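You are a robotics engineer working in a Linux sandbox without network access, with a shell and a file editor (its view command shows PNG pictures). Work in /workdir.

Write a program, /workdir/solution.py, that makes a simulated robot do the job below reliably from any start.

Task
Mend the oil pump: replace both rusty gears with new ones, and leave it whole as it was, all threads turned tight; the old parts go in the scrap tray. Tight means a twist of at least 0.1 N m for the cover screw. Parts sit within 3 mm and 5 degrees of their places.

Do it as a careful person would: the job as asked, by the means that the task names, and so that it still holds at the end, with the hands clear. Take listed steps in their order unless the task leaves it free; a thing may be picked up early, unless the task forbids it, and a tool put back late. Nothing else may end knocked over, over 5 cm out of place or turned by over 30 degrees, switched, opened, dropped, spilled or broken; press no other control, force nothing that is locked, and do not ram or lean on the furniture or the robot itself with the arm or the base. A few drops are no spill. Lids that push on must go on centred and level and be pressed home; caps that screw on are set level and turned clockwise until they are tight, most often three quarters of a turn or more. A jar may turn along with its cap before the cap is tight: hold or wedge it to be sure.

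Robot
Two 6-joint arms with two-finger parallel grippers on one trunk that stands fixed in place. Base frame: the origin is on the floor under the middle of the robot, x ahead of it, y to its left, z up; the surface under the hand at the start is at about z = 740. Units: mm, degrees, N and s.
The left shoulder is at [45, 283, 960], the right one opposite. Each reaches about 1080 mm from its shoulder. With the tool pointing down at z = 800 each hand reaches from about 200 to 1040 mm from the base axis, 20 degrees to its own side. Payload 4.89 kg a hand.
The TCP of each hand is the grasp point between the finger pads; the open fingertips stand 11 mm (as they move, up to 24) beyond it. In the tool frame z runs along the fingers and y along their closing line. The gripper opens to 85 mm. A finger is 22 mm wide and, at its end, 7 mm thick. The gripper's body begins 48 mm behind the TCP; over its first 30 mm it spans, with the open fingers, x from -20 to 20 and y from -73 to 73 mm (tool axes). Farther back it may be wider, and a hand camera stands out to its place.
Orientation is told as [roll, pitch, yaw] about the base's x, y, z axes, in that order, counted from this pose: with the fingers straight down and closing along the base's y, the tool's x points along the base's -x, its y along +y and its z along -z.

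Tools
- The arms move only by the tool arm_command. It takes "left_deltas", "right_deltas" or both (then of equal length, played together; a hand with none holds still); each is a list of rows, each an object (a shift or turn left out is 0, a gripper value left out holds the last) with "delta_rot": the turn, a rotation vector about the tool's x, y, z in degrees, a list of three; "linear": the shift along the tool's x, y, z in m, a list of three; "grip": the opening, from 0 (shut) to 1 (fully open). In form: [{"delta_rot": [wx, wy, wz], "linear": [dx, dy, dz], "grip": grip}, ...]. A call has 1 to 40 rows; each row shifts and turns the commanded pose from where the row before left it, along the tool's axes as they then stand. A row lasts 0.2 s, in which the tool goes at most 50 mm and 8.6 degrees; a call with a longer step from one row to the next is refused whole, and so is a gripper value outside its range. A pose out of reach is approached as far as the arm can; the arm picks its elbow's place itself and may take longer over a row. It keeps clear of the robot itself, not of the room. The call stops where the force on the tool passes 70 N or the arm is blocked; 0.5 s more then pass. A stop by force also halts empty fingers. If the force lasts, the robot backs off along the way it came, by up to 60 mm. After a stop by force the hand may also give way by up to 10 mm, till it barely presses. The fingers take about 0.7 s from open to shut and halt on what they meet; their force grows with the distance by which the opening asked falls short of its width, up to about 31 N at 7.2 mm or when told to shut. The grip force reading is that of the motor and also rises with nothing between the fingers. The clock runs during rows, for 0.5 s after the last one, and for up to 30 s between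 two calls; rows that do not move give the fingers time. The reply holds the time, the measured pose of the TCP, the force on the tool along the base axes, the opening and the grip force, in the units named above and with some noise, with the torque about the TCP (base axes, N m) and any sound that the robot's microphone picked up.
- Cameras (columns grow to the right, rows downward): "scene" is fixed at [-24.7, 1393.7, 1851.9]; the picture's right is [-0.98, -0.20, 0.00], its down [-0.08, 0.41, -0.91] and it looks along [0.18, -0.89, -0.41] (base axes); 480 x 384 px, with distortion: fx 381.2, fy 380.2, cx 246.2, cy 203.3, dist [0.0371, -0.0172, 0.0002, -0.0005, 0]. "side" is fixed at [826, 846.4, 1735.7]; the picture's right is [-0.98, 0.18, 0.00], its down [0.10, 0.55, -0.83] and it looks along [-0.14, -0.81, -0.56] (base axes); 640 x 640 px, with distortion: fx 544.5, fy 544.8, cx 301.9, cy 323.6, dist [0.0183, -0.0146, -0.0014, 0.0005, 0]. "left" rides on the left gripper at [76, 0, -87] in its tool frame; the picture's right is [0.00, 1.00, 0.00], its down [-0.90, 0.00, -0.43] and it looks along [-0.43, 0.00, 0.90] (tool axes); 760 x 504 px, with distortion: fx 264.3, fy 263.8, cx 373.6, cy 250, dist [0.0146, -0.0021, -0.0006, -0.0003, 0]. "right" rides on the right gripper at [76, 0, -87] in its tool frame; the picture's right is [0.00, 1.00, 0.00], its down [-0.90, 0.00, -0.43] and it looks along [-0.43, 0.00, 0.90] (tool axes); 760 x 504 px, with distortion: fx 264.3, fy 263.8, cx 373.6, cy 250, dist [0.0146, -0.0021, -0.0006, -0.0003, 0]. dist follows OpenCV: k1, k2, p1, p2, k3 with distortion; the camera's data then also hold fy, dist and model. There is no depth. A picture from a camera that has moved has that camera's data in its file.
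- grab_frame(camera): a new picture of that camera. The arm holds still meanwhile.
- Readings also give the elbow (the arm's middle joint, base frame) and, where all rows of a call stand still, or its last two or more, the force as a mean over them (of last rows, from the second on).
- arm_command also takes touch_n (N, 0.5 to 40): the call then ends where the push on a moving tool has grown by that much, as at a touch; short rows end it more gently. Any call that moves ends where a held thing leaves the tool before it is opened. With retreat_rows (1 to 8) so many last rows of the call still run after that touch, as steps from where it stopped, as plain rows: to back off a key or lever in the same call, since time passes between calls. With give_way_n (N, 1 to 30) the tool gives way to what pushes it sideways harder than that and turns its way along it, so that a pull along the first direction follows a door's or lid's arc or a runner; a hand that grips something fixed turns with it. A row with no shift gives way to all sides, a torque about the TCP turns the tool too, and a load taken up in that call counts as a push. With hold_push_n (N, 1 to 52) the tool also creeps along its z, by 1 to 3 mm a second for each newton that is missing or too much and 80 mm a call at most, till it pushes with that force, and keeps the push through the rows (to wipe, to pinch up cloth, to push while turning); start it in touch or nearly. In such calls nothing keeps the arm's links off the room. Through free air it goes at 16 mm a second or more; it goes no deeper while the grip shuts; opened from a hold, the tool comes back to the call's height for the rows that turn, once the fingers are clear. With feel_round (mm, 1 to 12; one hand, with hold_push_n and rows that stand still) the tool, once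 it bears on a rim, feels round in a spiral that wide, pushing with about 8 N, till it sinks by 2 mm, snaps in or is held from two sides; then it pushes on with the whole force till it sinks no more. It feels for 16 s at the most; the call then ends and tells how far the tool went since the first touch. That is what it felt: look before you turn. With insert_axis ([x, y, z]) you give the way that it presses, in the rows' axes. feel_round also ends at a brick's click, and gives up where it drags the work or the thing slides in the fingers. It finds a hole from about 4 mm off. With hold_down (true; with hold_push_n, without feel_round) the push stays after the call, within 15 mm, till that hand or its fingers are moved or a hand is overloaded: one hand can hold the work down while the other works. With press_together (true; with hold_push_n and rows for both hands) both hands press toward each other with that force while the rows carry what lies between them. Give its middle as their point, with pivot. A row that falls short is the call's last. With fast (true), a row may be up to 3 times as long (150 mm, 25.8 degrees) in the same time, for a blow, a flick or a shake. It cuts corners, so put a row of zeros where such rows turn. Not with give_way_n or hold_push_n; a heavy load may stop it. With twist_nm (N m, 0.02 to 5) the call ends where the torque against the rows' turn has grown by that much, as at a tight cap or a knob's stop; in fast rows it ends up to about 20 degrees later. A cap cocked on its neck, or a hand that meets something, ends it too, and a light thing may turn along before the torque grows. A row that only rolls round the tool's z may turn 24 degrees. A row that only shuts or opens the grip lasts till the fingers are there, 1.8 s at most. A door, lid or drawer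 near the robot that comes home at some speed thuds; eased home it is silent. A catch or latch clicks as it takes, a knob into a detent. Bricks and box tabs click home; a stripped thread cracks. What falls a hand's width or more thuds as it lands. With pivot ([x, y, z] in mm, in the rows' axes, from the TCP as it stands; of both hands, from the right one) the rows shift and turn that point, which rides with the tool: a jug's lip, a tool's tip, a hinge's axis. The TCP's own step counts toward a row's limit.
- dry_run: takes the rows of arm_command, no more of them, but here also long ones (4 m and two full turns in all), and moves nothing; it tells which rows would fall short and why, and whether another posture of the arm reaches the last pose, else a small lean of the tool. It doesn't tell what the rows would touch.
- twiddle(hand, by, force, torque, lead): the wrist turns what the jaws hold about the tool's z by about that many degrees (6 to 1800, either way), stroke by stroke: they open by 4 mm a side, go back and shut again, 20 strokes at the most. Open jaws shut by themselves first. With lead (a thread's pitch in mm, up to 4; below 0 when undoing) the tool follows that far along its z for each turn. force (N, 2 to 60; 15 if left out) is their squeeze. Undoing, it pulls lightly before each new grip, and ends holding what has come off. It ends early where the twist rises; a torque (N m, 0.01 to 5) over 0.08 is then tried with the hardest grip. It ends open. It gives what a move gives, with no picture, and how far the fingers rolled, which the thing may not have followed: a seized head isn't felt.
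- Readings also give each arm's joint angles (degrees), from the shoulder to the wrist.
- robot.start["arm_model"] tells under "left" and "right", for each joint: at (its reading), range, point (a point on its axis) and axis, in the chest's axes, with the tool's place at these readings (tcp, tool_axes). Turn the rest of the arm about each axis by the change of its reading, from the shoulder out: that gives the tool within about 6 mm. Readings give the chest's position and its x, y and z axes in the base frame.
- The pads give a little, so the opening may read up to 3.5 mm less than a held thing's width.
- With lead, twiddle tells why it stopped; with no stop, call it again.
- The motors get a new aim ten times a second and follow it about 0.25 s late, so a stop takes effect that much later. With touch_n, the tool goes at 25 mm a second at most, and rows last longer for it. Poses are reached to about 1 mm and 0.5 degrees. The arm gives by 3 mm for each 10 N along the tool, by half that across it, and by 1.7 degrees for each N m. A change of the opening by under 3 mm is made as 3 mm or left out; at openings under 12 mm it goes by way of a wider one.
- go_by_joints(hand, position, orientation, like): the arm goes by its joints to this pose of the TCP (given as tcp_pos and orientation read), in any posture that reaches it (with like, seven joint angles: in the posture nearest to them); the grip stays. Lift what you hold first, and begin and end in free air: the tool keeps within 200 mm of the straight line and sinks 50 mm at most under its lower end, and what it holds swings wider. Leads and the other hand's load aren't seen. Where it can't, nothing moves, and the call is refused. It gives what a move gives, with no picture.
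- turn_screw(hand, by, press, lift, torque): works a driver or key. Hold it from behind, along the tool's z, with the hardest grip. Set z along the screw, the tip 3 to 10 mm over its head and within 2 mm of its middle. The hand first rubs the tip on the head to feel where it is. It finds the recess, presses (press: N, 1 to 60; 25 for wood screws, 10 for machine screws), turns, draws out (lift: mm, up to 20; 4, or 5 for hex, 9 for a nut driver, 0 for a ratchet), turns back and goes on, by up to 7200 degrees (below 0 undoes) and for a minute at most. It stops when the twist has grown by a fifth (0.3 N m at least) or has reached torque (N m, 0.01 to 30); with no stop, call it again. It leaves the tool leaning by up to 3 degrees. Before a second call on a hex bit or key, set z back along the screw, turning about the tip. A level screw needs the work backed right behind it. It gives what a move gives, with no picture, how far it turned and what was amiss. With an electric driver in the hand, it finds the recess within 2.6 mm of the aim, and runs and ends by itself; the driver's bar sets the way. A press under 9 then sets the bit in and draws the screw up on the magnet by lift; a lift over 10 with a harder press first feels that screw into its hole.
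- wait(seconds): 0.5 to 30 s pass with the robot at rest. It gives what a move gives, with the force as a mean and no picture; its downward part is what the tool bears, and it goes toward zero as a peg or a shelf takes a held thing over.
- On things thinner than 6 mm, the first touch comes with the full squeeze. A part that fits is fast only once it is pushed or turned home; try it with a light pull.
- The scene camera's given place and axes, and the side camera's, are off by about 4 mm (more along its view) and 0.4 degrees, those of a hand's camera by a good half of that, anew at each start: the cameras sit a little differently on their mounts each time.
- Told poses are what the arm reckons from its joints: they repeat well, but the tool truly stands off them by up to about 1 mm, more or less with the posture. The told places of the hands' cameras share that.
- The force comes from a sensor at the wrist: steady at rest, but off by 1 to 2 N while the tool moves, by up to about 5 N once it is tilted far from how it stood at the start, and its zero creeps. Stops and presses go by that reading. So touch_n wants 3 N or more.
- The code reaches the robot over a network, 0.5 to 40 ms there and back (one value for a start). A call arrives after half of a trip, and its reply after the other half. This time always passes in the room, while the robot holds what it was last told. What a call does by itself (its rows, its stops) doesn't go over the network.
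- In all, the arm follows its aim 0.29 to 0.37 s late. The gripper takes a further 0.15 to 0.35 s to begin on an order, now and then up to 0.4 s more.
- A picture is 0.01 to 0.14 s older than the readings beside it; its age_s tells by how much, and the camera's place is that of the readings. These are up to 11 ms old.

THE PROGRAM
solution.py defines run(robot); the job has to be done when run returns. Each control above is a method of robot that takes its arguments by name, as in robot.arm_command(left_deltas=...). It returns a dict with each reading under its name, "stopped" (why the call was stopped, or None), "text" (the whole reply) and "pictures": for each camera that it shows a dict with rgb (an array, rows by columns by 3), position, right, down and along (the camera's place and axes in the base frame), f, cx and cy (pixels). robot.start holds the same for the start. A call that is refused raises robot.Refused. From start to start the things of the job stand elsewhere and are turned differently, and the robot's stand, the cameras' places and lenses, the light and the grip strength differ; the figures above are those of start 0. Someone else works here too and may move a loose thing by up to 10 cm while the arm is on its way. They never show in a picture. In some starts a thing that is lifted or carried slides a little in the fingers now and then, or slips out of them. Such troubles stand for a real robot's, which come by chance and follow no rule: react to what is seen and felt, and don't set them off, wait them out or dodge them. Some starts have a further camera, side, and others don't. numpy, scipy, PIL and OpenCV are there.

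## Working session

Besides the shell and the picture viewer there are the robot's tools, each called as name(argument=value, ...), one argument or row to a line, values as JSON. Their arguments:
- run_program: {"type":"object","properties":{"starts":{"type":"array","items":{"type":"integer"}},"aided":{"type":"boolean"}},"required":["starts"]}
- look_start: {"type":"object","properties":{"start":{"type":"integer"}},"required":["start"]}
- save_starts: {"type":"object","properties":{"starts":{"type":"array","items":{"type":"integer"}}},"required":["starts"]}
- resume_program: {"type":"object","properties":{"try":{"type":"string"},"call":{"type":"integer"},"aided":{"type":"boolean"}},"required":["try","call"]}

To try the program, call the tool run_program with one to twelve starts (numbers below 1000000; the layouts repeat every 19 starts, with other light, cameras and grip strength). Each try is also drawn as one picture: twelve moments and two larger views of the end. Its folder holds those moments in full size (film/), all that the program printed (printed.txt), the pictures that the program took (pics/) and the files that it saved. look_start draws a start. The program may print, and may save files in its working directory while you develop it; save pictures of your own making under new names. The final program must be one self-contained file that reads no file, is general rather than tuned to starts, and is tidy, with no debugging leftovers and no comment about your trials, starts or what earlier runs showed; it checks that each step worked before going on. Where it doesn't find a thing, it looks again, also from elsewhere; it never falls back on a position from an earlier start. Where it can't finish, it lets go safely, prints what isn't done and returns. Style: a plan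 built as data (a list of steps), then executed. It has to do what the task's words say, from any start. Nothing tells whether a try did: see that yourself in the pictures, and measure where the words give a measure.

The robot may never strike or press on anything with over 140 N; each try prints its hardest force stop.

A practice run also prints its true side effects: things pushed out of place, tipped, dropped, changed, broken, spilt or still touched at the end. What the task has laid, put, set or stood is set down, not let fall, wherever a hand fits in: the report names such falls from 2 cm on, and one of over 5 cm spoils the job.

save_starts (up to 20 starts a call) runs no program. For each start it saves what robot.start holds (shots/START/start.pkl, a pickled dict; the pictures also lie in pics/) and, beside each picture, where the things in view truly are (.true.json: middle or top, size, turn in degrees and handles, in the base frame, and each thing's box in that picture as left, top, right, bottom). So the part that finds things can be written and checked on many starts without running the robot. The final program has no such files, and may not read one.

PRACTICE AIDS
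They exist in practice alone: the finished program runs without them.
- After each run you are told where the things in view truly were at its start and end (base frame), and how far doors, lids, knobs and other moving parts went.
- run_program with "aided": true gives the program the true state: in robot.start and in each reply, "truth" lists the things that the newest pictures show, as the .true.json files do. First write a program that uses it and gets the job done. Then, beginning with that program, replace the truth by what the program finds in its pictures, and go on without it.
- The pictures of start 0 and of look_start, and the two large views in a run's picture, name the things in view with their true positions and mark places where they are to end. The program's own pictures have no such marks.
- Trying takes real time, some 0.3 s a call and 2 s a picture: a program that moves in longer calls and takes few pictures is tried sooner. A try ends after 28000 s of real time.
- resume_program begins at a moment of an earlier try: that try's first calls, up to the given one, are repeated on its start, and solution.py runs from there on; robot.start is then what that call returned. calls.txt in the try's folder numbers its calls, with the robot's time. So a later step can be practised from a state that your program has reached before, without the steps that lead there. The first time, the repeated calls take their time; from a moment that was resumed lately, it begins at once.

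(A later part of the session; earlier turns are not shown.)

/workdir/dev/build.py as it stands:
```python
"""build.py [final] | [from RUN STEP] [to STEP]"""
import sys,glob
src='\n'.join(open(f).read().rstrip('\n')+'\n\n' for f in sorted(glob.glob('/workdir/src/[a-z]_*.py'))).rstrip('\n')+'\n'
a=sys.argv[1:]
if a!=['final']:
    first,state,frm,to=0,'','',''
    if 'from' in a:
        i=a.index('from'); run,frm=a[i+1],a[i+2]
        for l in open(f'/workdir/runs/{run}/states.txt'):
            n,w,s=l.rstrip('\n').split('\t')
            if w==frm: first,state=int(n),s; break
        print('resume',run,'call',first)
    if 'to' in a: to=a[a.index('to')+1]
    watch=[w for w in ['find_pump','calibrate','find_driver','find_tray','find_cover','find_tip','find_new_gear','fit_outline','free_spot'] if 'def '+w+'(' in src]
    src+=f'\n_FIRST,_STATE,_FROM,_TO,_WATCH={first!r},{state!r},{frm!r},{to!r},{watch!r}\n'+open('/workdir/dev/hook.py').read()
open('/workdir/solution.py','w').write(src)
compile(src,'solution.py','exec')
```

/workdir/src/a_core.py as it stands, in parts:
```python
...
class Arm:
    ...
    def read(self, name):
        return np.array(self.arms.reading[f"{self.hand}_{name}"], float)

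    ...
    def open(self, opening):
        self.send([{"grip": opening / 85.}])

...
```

run_program(
  starts=[100,101,102,103,104,105,106,107,108,109,110,112],
  aided=true,
)

```text
start 100: the program crashed; ended at 0 s after 0 calls; force stops 0; side effects: none; picture: runs/021_start100/film.png
truly, at the start (base frame, mm): new gear middle [619.0, 39.0, 768.0], turned 138.0 degrees; new gear middle [710.0, 71.0, 768.0], turned 21.0 degrees; pump cover middle [725.0, -38.0, 810.0], turned -135.0 degrees; cover screw middle [738.0, 6.0, 800.0], turned -135.0 degrees; cover screw middle [770.0, -26.0, 800.0], turned -135.0 degrees; cover screw middle [697.0, -66.0, 800.0], turned -135.0 degrees; scrap tray top [524.0, -117.0, 744.0], turned -136.0 degrees; scrap tray middle [524.0, -117.0, 755.0], turned -136.0 degrees; stubby screwdriver middle [790.0, 175.0, 756.0], turned -129.0 degrees; leaflet middle [845.0, -193.0, 873.0], turned -137.0 degrees; screw block middle [844.0, 131.0, 747.0], turned -138.0 degrees; gear block middle [890.0, 77.0, 755.0], turned -137.0 degrees
truly, at the end (base frame, mm): new gear middle [619.0, 39.0, 768.0], turned 138.0 degrees; new gear middle [710.0, 71.0, 768.0], turned 21.0 degrees; pump cover middle [725.0, -38.0, 810.0], turned -135.0 degrees; cover screw middle [738.0, 6.0, 800.0], turned -135.0 degrees; cover screw middle [770.0, -26.0, 800.0], turned -135.0 degrees; cover screw middle [697.0, -66.0, 800.0], turned -135.0 degrees; scrap tray top [524.0, -117.0, 744.0], turned -136.0 degrees; scrap tray middle [524.0, -117.0, 755.0], turned -136.0 degrees; stubby screwdriver middle [790.0, 175.0, 756.0], turned -129.0 degrees; leaflet middle [845.0, -193.0, 873.0], turned -137.0 degrees; screw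 block middle [844.0, 131.0, 747.0], turned -138.0 degrees; gear block middle [890.0, 77.0, 755.0], turned -137.0 degrees
Traceback (most recent call last):
  File "solution.py", line 1211, in <module>
    for _n in _WATCH: _wrap(_n)
                      ~~~~~^^^^
  File "solution.py", line 1207, in _wrap
    f = globals()[name]
        ~~~~~~~~~^^^^^^
KeyError: 'free_spot'

start 101: the program crashed; ended at 0 s after 0 calls; force stops 0; side effects: none; picture: runs/021_start101/film.png
truly, at the start (base frame, mm): new gear middle [1036.0, 99.0, 768.0], turned -174.0 degrees; new gear middle [712.0, 86.0, 768.0], turned -16.0 degrees; pump cover middle [725.0, -38.0, 810.0], turned -135.0 degrees; cover screw middle [738.0, 7.0, 800.0], turned -135.0 degrees; cover screw middle [770.0, -26.0, 800.0], turned -135.0 degrees; cover screw middle [697.0, -66.0, 800.0], turned -135.0 degrees; scrap tray top [552.0, -132.0, 744.0], turned -127.0 degrees; stubby screwdriver middle [802.0, 181.0, 756.0], turned -133.0 degrees; screw block middle [832.0, 125.0, 747.0], turned -138.0 degrees; scrap tray middle [552.0, -132.0, 755.0], turned -127.0 degrees; gear block middle [869.0, 44.0, 755.0], turned -148.0 degrees; leaflet middle [908.0, -142.0, 873.0], turned -136.0 degrees
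truly, at the end (base frame, mm): new gear middle [1036.0, 99.0, 768.0], turned -174.0 degrees; new gear middle [712.0, 86.0, 768.0], turned -16.0 degrees; pump cover middle [725.0, -38.0, 810.0], turned -135.0 degrees; cover screw middle [738.0, 7.0, 800.0], turned -135.0 degrees; cover screw middle [770.0, -26.0, 800.0], turned -135.0 degrees; cover screw middle [697.0, -66.0, 800.0], turned -135.0 degrees; scrap tray top [552.0, -132.0, 744.0], turned -127.0 degrees; stubby screwdriver middle [802.0, 181.0, 756.0], turned -133.0 degrees; screw block middle [832.0, 125.0, 747.0], turned -138.0 degrees; scrap tray middle [552.0, -132.0, 755.0], turned -127.0 degrees; gear block middle [869.0, 44.0, 755.0], turned -148.0 degrees; leaflet middle [908.0, -142.0, 873.0], turned -136.0 degrees
Traceback (most recent call last):
  File "solution.py", line 1211, in <module>
    for _n in _WATCH: _wrap(_n)
                      ~~~~~^^^^
  File "solution.py", line 1207, in _wrap
    f = globals()[name]
        ~~~~~~~~~^^^^^^
KeyError: 'free_spot'

start 102: the program crashed; ended at 0 s after 0 calls; force stops 0; side effects: none; picture: runs/021_start102/film.png
truly, at the start (base frame, mm): new gear middle [668.0, 114.0, 768.0], turned -10.0 degrees; new gear middle [596.0, -25.0, 768.0], turned -27.0 degrees; pump cover middle [725.0, -38.0, 810.0], turned -135.0 degrees; cover screw middle [738.0, 6.0, 800.0], turned -135.0 degrees; cover screw middle [770.0, -26.0, 800.0], turned -135.0 degrees; cover screw middle [697.0, -66.0, 800.0], turned -135.0 degrees; scrap tray top [561.0, -148.0, 744.0], turned -123.0 degrees; scrap tray middle [561.0, -148.0, 755.0], turned -123.0 degrees; stubby screwdriver middle [761.0, 168.0, 756.0], turned -118.0 degrees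; leaflet middle [850.0, -213.0, 873.0], turned -133.0 degrees; screw block middle [830.0, 117.0, 747.0], turned -135.0 degrees
truly, at the end (base frame, mm): new gear middle [668.0, 114.0, 768.0], turned -10.0 degrees; new gear middle [596.0, -25.0, 768.0], turned -27.0 degrees; pump cover middle [725.0, -38.0, 810.0], turned -135.0 degrees; cover screw middle [738.0, 6.0, 800.0], turned -135.0 degrees; cover screw middle [770.0, -26.0, 800.0], turned -135.0 degrees; cover screw middle [697.0, -66.0, 800.0], turned -135.0 degrees; scrap tray top [561.0, -148.0, 744.0], turned -123.0 degrees; scrap tray middle [561.0, -148.0, 755.0], turned -123.0 degrees; stubby screwdriver middle [761.0, 168.0, 756.0], turned -118.0 degrees; leaflet middle [850.0, -213.0, 873.0], turned -133.0 degrees; screw block middle [830.0, 117.0, 747.0], turned -135.0 degrees
Traceback (most recent call last):
  File "solution.py", line 1211, in <module>
    for _n in _WATCH: _wrap(_n)
                      ~~~~~^^^^
  File "solution.py", line 1207, in _wrap
    f = globals()[name]
        ~~~~~~~~~^^^^^^
KeyError: 'free_spot'

start 103: the program crashed; ended at 0 s after 0 calls; force stops 0; side effects: none; picture: runs/021_start103/film.png
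truly, at the start (base frame, mm): new gear middle [729.0, 151.0, 768.0], turned 74.0 degrees; new gear middle [676.0, 122.0, 768.0], turned -141.0 degrees; pump cover middle [796.0, 33.0, 810.0], turned -135.0 degrees; cover screw middle [808.0, 77.0, 800.0], turned -135.0 degrees; cover screw middle [841.0, 45.0, 800.0], turned -135.0 degrees; cover screw middle [768.0, 4.0, 800.0], turned -135.0 degrees; scrap tray top [617.0, -78.0, 744.0], turned -149.0 degrees; scrap tray middle [617.0, -78.0, 755.0], turned -149.0 degrees; leaflet middle [975.0, -93.0, 873.0], turned -137.0 degrees
truly, at the end (base frame, mm): new gear middle [729.0, 151.0, 768.0], turned 74.0 degrees; new gear middle [676.0, 122.0, 768.0], turned -141.0 degrees; pump cover middle [796.0, 33.0, 810.0], turned -135.0 degrees; cover screw middle [808.0, 77.0, 800.0], turned -135.0 degrees; cover screw middle [841.0, 45.0, 800.0], turned -135.0 degrees; cover screw middle [768.0, 4.0, 800.0], turned -135.0 degrees; scrap tray top [617.0, -78.0, 744.0], turned -149.0 degrees; scrap tray middle [617.0, -78.0, 755.0], turned -149.0 degrees; leaflet middle [975.0, -93.0, 873.0], turned -137.0 degrees
Traceback (most recent call last):
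  File "solution.py", line 1211, in <module>
    for _n in _WATCH: _wrap(_n)
                      ~~~~~^^^^
  File "solution.py", line 1207, in _wrap
    f = globals()[name]
        ~~~~~~~~~^^^^^^
KeyError: 'free_spot'

start 104: the program crashed; ended at 0 s after 0 calls; force stops 0; side effects: none; picture: runs/021_start104/film.png
truly, at the start (base frame, mm): new gear middle [736.0, 95.0, 768.0], turned 102.0 degrees; new gear middle [678.0, 27.0, 768.0], turned 3.0 degrees; pump cover middle [796.0, -38.0, 810.0], turned -135.0 degrees; cover screw middle [808.0, 7.0, 800.0], turned -135.0 degrees; cover screw middle [841.0, -26.0, 800.0], turned -135.0 degrees; cover screw middle [768.0, -66.0, 800.0], turned -135.0 degrees; scrap tray top [611.0, -133.0, 744.0], turned -124.0 degrees; scrap tray middle [611.0, -133.0, 755.0], turned -124.0 degrees; leaflet middle [906.0, -200.0, 873.0], turned -135.0 degrees; stubby screwdriver middle [891.0, 188.0, 756.0], turned -133.0 degrees
truly, at the end (base frame, mm): new gear middle [736.0, 95.0, 768.0], turned 102.0 degrees; new gear middle [678.0, 27.0, 768.0], turned 3.0 degrees; pump cover middle [796.0, -38.0, 810.0], turned -135.0 degrees; cover screw middle [808.0, 7.0, 800.0], turned -135.0 degrees; cover screw middle [841.0, -26.0, 800.0], turned -135.0 degrees; cover screw middle [768.0, -66.0, 800.0], turned -135.0 degrees; scrap tray top [611.0, -133.0, 744.0], turned -124.0 degrees; scrap tray middle [611.0, -133.0, 755.0], turned -124.0 degrees; leaflet middle [906.0, -200.0, 873.0], turned -135.0 degrees; stubby screwdriver middle [891.0, 188.0, 756.0], turned -133.0 degrees
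Traceback (most recent call last):
  File "solution.py", line 1211, in <module>
    for _n in _WATCH: _wrap(_n)
                      ~~~~~^^^^
  File "solution.py", line 1207, in _wrap
    f = globals()[name]
        ~~~~~~~~~^^^^^^
KeyError: 'free_spot'

start 105: the program crashed; ended at 0 s after 0 calls; force stops 0; side effects: none; picture: runs/021_start105/film.png
truly, at the start (base frame, mm): new gear middle [974.0, 139.0, 768.0], turned 20.0 degrees; new gear middle [699.0, 85.0, 768.0], turned 6.0 degrees; pump cover middle [725.0, -38.0, 810.0], turned -135.0 degrees; cover screw middle [738.0, 6.0, 800.0], turned -135.0 degrees; cover screw middle [697.0, -66.0, 800.0], turned -135.0 degrees; scrap tray top [548.0, -155.0, 744.0], turned -112.0 degrees; scrap tray middle [548.0, -155.0, 755.0], turned -112.0 degrees; stubby screwdriver middle [791.0, 211.0, 756.0], turned -121.0 degrees; leaflet middle [860.0, -192.0, 873.0], turned -132.0 degrees
truly, at the end (base frame, mm): new gear middle [974.0, 139.0, 768.0], turned 20.0 degrees; new gear middle [699.0, 85.0, 768.0], turned 6.0 degrees; pump cover middle [725.0, -38.0, 810.0], turned -135.0 degrees; cover screw middle [738.0, 6.0, 800.0], turned -135.0 degrees; cover screw middle [697.0, -66.0, 800.0], turned -135.0 degrees; scrap tray top [548.0, -155.0, 744.0], turned -112.0 degrees; scrap tray middle [548.0, -155.0, 755.0], turned -112.0 degrees; stubby screwdriver middle [791.0, 211.0, 756.0], turned -121.0 degrees; leaflet middle [860.0, -192.0, 873.0], turned -132.0 degrees
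Traceback (most recent call last):
  File "solution.py", line 1211, in <module>
    for _n in _WATCH: _wrap(_n)
                      ~~~~~^^^^
  File "solution.py", line 1207, in _wrap
    f = globals()[name]
        ~~~~~~~~~^^^^^^
KeyError: 'free_spot'

start 106: the program crashed; ended at 0 s after 0 calls; force stops 0; side effects: none; picture: runs/021_start106/film.png
truly, at the start (base frame, mm): new gear middle [719.0, 67.0, 768.0], turned -166.0 degrees; new gear middle [1043.0, 87.0, 768.0], turned -140.0 degrees; pump cover middle [761.0, -73.0, 810.0], turned -135.0 degrees; cover screw middle [773.0, -29.0, 800.0], turned -135.0 degrees; cover screw middle [733.0, -102.0, 800.0], turned -135.0 degrees; scrap tray top [574.0, -191.0, 744.0], turned -161.0 degrees; scrap tray middle [574.0, -191.0, 755.0], turned -161.0 degrees; leaflet middle [911.0, -205.0, 873.0], turned -132.0 degrees
truly, at the end (base frame, mm): new gear middle [719.0, 67.0, 768.0], turned -166.0 degrees; new gear middle [1043.0, 87.0, 768.0], turned -140.0 degrees; pump cover middle [761.0, -73.0, 810.0], turned -135.0 degrees; cover screw middle [773.0, -29.0, 800.0], turned -135.0 degrees; cover screw middle [733.0, -102.0, 800.0], turned -135.0 degrees; scrap tray top [574.0, -191.0, 744.0], turned -161.0 degrees; scrap tray middle [574.0, -191.0, 755.0], turned -161.0 degrees; leaflet middle [911.0, -205.0, 873.0], turned -132.0 degrees
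Traceback (most recent call last):
  File "solution.py", line 1211, in <module>
    for _n in _WATCH: _wrap(_n)
                      ~~~~~^^^^
  File "solution.py", line 1207, in _wrap
    f = globals()[name]
        ~~~~~~~~~^^^^^^
KeyError: 'free_spot'

start 107: the program crashed; ended at 0 s after 0 calls; force stops 0; side effects: none; picture: runs/021_start107/film.png
truly, at the start (base frame, mm): new gear middle [729.0, 101.0, 768.0], turned 25.0 degrees; new gear middle [623.0, 17.0, 768.0], turned 117.0 degrees; pump cover middle [725.0, -38.0, 810.0], turned -135.0 degrees; cover screw middle [738.0, 6.0, 800.0], turned -135.0 degrees; cover screw middle [770.0, -26.0, 800.0], turned -135.0 degrees; cover screw middle [697.0, -66.0, 800.0], turned -135.0 degrees; scrap tray top [561.0, -93.0, 744.0], turned -164.0 degrees; scrap tray middle [561.0, -93.0, 755.0], turned -164.0 degrees; leaflet middle [826.0, -224.0, 873.0], turned -133.0 degrees; stubby screwdriver middle [792.0, 208.0, 756.0], turned -96.0 degrees
truly, at the end (base frame, mm): new gear middle [729.0, 101.0, 768.0], turned 25.0 degrees; new gear middle [623.0, 17.0, 768.0], turned 117.0 degrees; pump cover middle [725.0, -38.0, 810.0], turned -135.0 degrees; cover screw middle [738.0, 6.0, 800.0], turned -135.0 degrees; cover screw middle [770.0, -26.0, 800.0], turned -135.0 degrees; cover screw middle [697.0, -66.0, 800.0], turned -135.0 degrees; scrap tray top [561.0, -93.0, 744.0], turned -164.0 degrees; scrap tray middle [561.0, -93.0, 755.0], turned -164.0 degrees; leaflet middle [826.0, -224.0, 873.0], turned -133.0 degrees; stubby screwdriver middle [792.0, 208.0, 756.0], turned -96.0 degrees
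Traceback (most recent call last):
  File "solution.py", line 1211, in <module>
    for _n in _WATCH: _wrap(_n)
                      ~~~~~^^^^
  File "solution.py", line 1207, in _wrap
    f = globals()[name]
        ~~~~~~~~~^^^^^^
KeyError: 'free_spot'

start 108: the program crashed; ended at 0 s after 0 calls; force stops 0; side effects: none; picture: runs/021_start108/film.png
truly, at the start (base frame, mm): new gear middle [1012.0, 200.0, 768.0], turned 13.0 degrees; new gear middle [741.0, 24.0, 768.0], turned 135.0 degrees; pump cover middle [796.0, -38.0, 810.0], turned -135.0 degrees; cover screw middle [808.0, 6.0, 800.0], turned -135.0 degrees; cover screw middle [841.0, -26.0, 800.0], turned -135.0 degrees; cover screw middle [768.0, -66.0, 800.0], turned -135.0 degrees; scrap tray top [642.0, -77.0, 744.0], turned -150.0 degrees; scrap tray middle [642.0, -77.0, 755.0], turned -150.0 degrees; stubby screwdriver middle [843.0, 197.0, 756.0], turned -106.0 degrees; leaflet middle [880.0, -254.0, 873.0], turned -137.0 degrees; screw block middle [903.0, 96.0, 747.0], turned -138.0 degrees; precombustion cup middle [1011.0, 333.0, 749.0], turned -75.0 degrees
truly, at the end (base frame, mm): new gear middle [1012.0, 200.0, 768.0], turned 13.0 degrees; new gear middle [741.0, 24.0, 768.0], turned 135.0 degrees; pump cover middle [796.0, -38.0, 810.0], turned -135.0 degrees; cover screw middle [808.0, 6.0, 800.0], turned -135.0 degrees; cover screw middle [841.0, -26.0, 800.0], turned -135.0 degrees; cover screw middle [768.0, -66.0, 800.0], turned -135.0 degrees; scrap tray top [642.0, -77.0, 744.0], turned -150.0 degrees; scrap tray middle [642.0, -77.0, 755.0], turned -150.0 degrees; stubby screwdriver middle [843.0, 197.0, 756.0], turned -106.0 degrees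; leaflet middle [880.0, -254.0, 873.0], turned -137.0 degrees; screw block middle [903.0, 96.0, 747.0], turned -138.0 degrees; precombustion cup middle [1011.0, 333.0, 749.0], turned -75.0 degrees
Traceback (most recent call last):
  File "solution.py", line 1211, in <module>
    for _n in _WATCH: _wrap(_n)
                      ~~~~~^^^^
  File "solution.py", line 1207, in _wrap
    f = globals()[name]
        ~~~~~~~~~^^^^^^
KeyError: 'free_spot'

start 109: the program crashed; ended at 0 s after 0 calls; force stops 0; side effects: none; picture: runs/021_start109/film.png
truly, at the start (base frame, mm): new gear middle [886.0, 16.0, 768.0], turned 109.0 degrees; new gear middle [1024.0, 296.0, 768.0], turned 132.0 degrees; pump cover middle [796.0, 33.0, 810.0], turned -135.0 degrees; cover screw middle [808.0, 77.0, 800.0], turned -135.0 degrees; cover screw middle [841.0, 45.0, 800.0], turned -135.0 degrees; cover screw middle [768.0, 4.0, 800.0], turned -135.0 degrees; scrap tray top [651.0, -36.0, 744.0], turned -148.0 degrees; scrap tray middle [651.0, -36.0, 755.0], turned -148.0 degrees; stubby screwdriver middle [753.0, 152.0, 756.0], turned -162.0 degrees; leaflet middle [948.0, -123.0, 873.0], turned -136.0 degrees; screw block middle [899.0, 215.0, 747.0], turned -146.0 degrees
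truly, at the end (base frame, mm): new gear middle [886.0, 16.0, 768.0], turned 109.0 degrees; new gear middle [1024.0, 296.0, 768.0], turned 132.0 degrees; pump cover middle [796.0, 33.0, 810.0], turned -135.0 degrees; cover screw middle [808.0, 77.0, 800.0], turned -135.0 degrees; cover screw middle [841.0, 45.0, 800.0], turned -135.0 degrees; cover screw middle [768.0, 4.0, 800.0], turned -135.0 degrees; scrap tray top [651.0, -36.0, 744.0], turned -148.0 degrees; scrap tray middle [651.0, -36.0, 755.0], turned -148.0 degrees; stubby screwdriver middle [753.0, 152.0, 756.0], turned -162.0 degrees; leaflet middle [948.0, -123.0, 873.0], turned -136.0 degrees; screw block middle [899.0, 215.0, 747.0], turned -146.0 degrees
Traceback (most recent call last):
  File "solution.py", line 1211, in <module>
    for _n in _WATCH: _wrap(_n)
                      ~~~~~^^^^
  File "solution.py", line 1207, in _wrap
    f = globals()[name]
        ~~~~~~~~~^^^^^^
KeyError: 'free_spot'

start 110: the program crashed; ended at 0 s after 0 calls; force stops 0; side effects: none; picture: runs/021_start110/film.png
truly, at the start (base frame, mm): new gear middle [789.0, 145.0, 768.0], turned -141.0 degrees; new gear middle [743.0, 78.0, 768.0], turned 14.0 degrees; pump cover middle [796.0, 33.0, 810.0], turned -135.0 degrees; cover screw middle [808.0, 77.0, 800.0], turned -135.0 degrees; cover screw middle [841.0, 45.0, 800.0], turned -135.0 degrees; cover screw middle [768.0, 4.0, 800.0], turned -135.0 degrees; scrap tray top [640.0, -98.0, 744.0], turned -128.0 degrees; scrap tray middle [640.0, -98.0, 755.0], turned -128.0 degrees; stubby screwdriver middle [840.0, 277.0, 756.0], turned -118.0 degrees; screw block middle [912.0, 205.0, 747.0], turned -131.0 degrees; leaflet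 middle [940.0, -96.0, 873.0], turned -133.0 degrees; precombustion cup middle [1011.0, 404.0, 749.0], turned -75.0 degrees
truly, at the end (base frame, mm): new gear middle [789.0, 145.0, 768.0], turned -141.0 degrees; new gear middle [743.0, 78.0, 768.0], turned 14.0 degrees; pump cover middle [796.0, 33.0, 810.0], turned -135.0 degrees; cover screw middle [808.0, 77.0, 800.0], turned -135.0 degrees; cover screw middle [841.0, 45.0, 800.0], turned -135.0 degrees; cover screw middle [768.0, 4.0, 800.0], turned -135.0 degrees; scrap tray top [640.0, -98.0, 744.0], turned -128.0 degrees; scrap tray middle [640.0, -98.0, 755.0], turned -128.0 degrees; stubby screwdriver middle [840.0, 277.0, 756.0], turned -118.0 degrees; screw block middle [912.0, 205.0, 747.0], turned -131.0 degrees; leaflet middle [940.0, -96.0, 873.0], turned -133.0 degrees; precombustion cup middle [1011.0, 404.0, 749.0], turned -75.0 degrees
Traceback (most recent call last):
  File "solution.py", line 1211, in <module>
    for _n in _WATCH: _wrap(_n)
                      ~~~~~^^^^
  File "solution.py", line 1207, in _wrap
    f = globals()[name]
        ~~~~~~~~~^^^^^^
KeyError: 'free_spot'

start 112: the program crashed; ended at 0 s after 0 calls; force stops 0; side effects: none; picture: runs/021_start112/film.png
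truly, at the start (base frame, mm): new gear middle [756.0, 63.0, 768.0], turned 125.0 degrees; new gear middle [829.0, 136.0, 768.0], turned -124.0 degrees; pump cover middle [867.0, 33.0, 810.0], turned -135.0 degrees; cover screw middle [839.0, 4.0, 800.0], turned -135.0 degrees; scrap tray top [684.0, -20.0, 744.0], turned -142.0 degrees
truly, at the end (base frame, mm): new gear middle [756.0, 63.0, 768.0], turned 125.0 degrees; new gear middle [829.0, 136.0, 768.0], turned -124.0 degrees; pump cover middle [867.0, 33.0, 810.0], turned -135.0 degrees; cover screw middle [839.0, 4.0, 800.0], turned -135.0 degrees; scrap tray top [684.0, -20.0, 744.0], turned -142.0 degrees
Traceback (most recent call last):
  File "solution.py", line 1211, in <module>
    for _n in _WATCH: _wrap(_n)
                      ~~~~~^^^^
  File "solution.py", line 1207, in _wrap
    f = globals()[name]
        ~~~~~~~~~^^^^^^
KeyError: 'free_spot'
```

```bash
cd /workdir && python3 - <<'E'
p='dev/build.py'; s=open(p).read()
s=s.replace("if 'def '+w+'(' in src]","if '\\ndef '+w+'(' in src]").replace("'free_spot']","'find_lying_gear']")
s+='''
import ast,builtins,symtable
g={}; exec(src,g)
def walk(t):
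    for x in t.get_symbols():
        if x.is_global() and x.is_referenced() and x.get_name() not in g and not hasattr(builtins,x.get_name()) and x.get_name()!='_spy': print('UNDEFINED',x.get_name(),'in',t.get_name())
        if t.get_type()=='function' and x.is_local() and x.is_assigned() and not x.is_referenced() and x.get_name()[0]!='_' and not any(x.get_name() in [y.get_name() for y in c.get_symbols()] for c in t.get_children()): print('unused',x.get_name(),'in',t.get_name())
    for c in t.get_children(): walk(c)
walk(symtable.symtable(src,'s','exec'))
T=ast.parse(src); attrs={n.attr for n in ast.walk(T) if isinstance(n,ast.Attribute) and isinstance(n.ctx,ast.Store)}|{n.name for n in ast.walk(T) if isinstance(n,ast.FunctionDef)}|set(dir(g['Arm']))|set(dir(g['Stroker']))
for n in ast.walk(T):
    if isinstance(n,ast.Attribute) and n.attr not in attrs and ast.unparse(n.value).split('.')[-1] in ('job','self','left','right','arm','stroker','hold','view'): print('ATTR?',ast.unparse(n),n.lineno)
names=[n.id for n in ast.walk(T) if isinstance(n,ast.Name) and isinstance(n.ctx,ast.Load)]+[n.attr for n in ast.walk(T) if isinstance(n,ast.Attribute)]
for n in ast.walk(T):
    if isinstance(n,ast.FunctionDef) and n.name not in names and n.name[0]!='_' and n.name not in('run','note'): print('never used',n.name)
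for k in g:
    if k.isupper() and k not in names: print('never used',k)
'''
open(p,'w').write(s)
E
python3 dev/build.py; rm -rf runs/021_*
```

```text
UNDEFINED i in top
unused tooth in gear_shape
unused score in find
unused reach in calibrate
unused heads in misses
unused score in pick_up_new_gear
unused seen in pick_up_new_gear
never used GEAR_TEETH
never used GEAR_STUB
```

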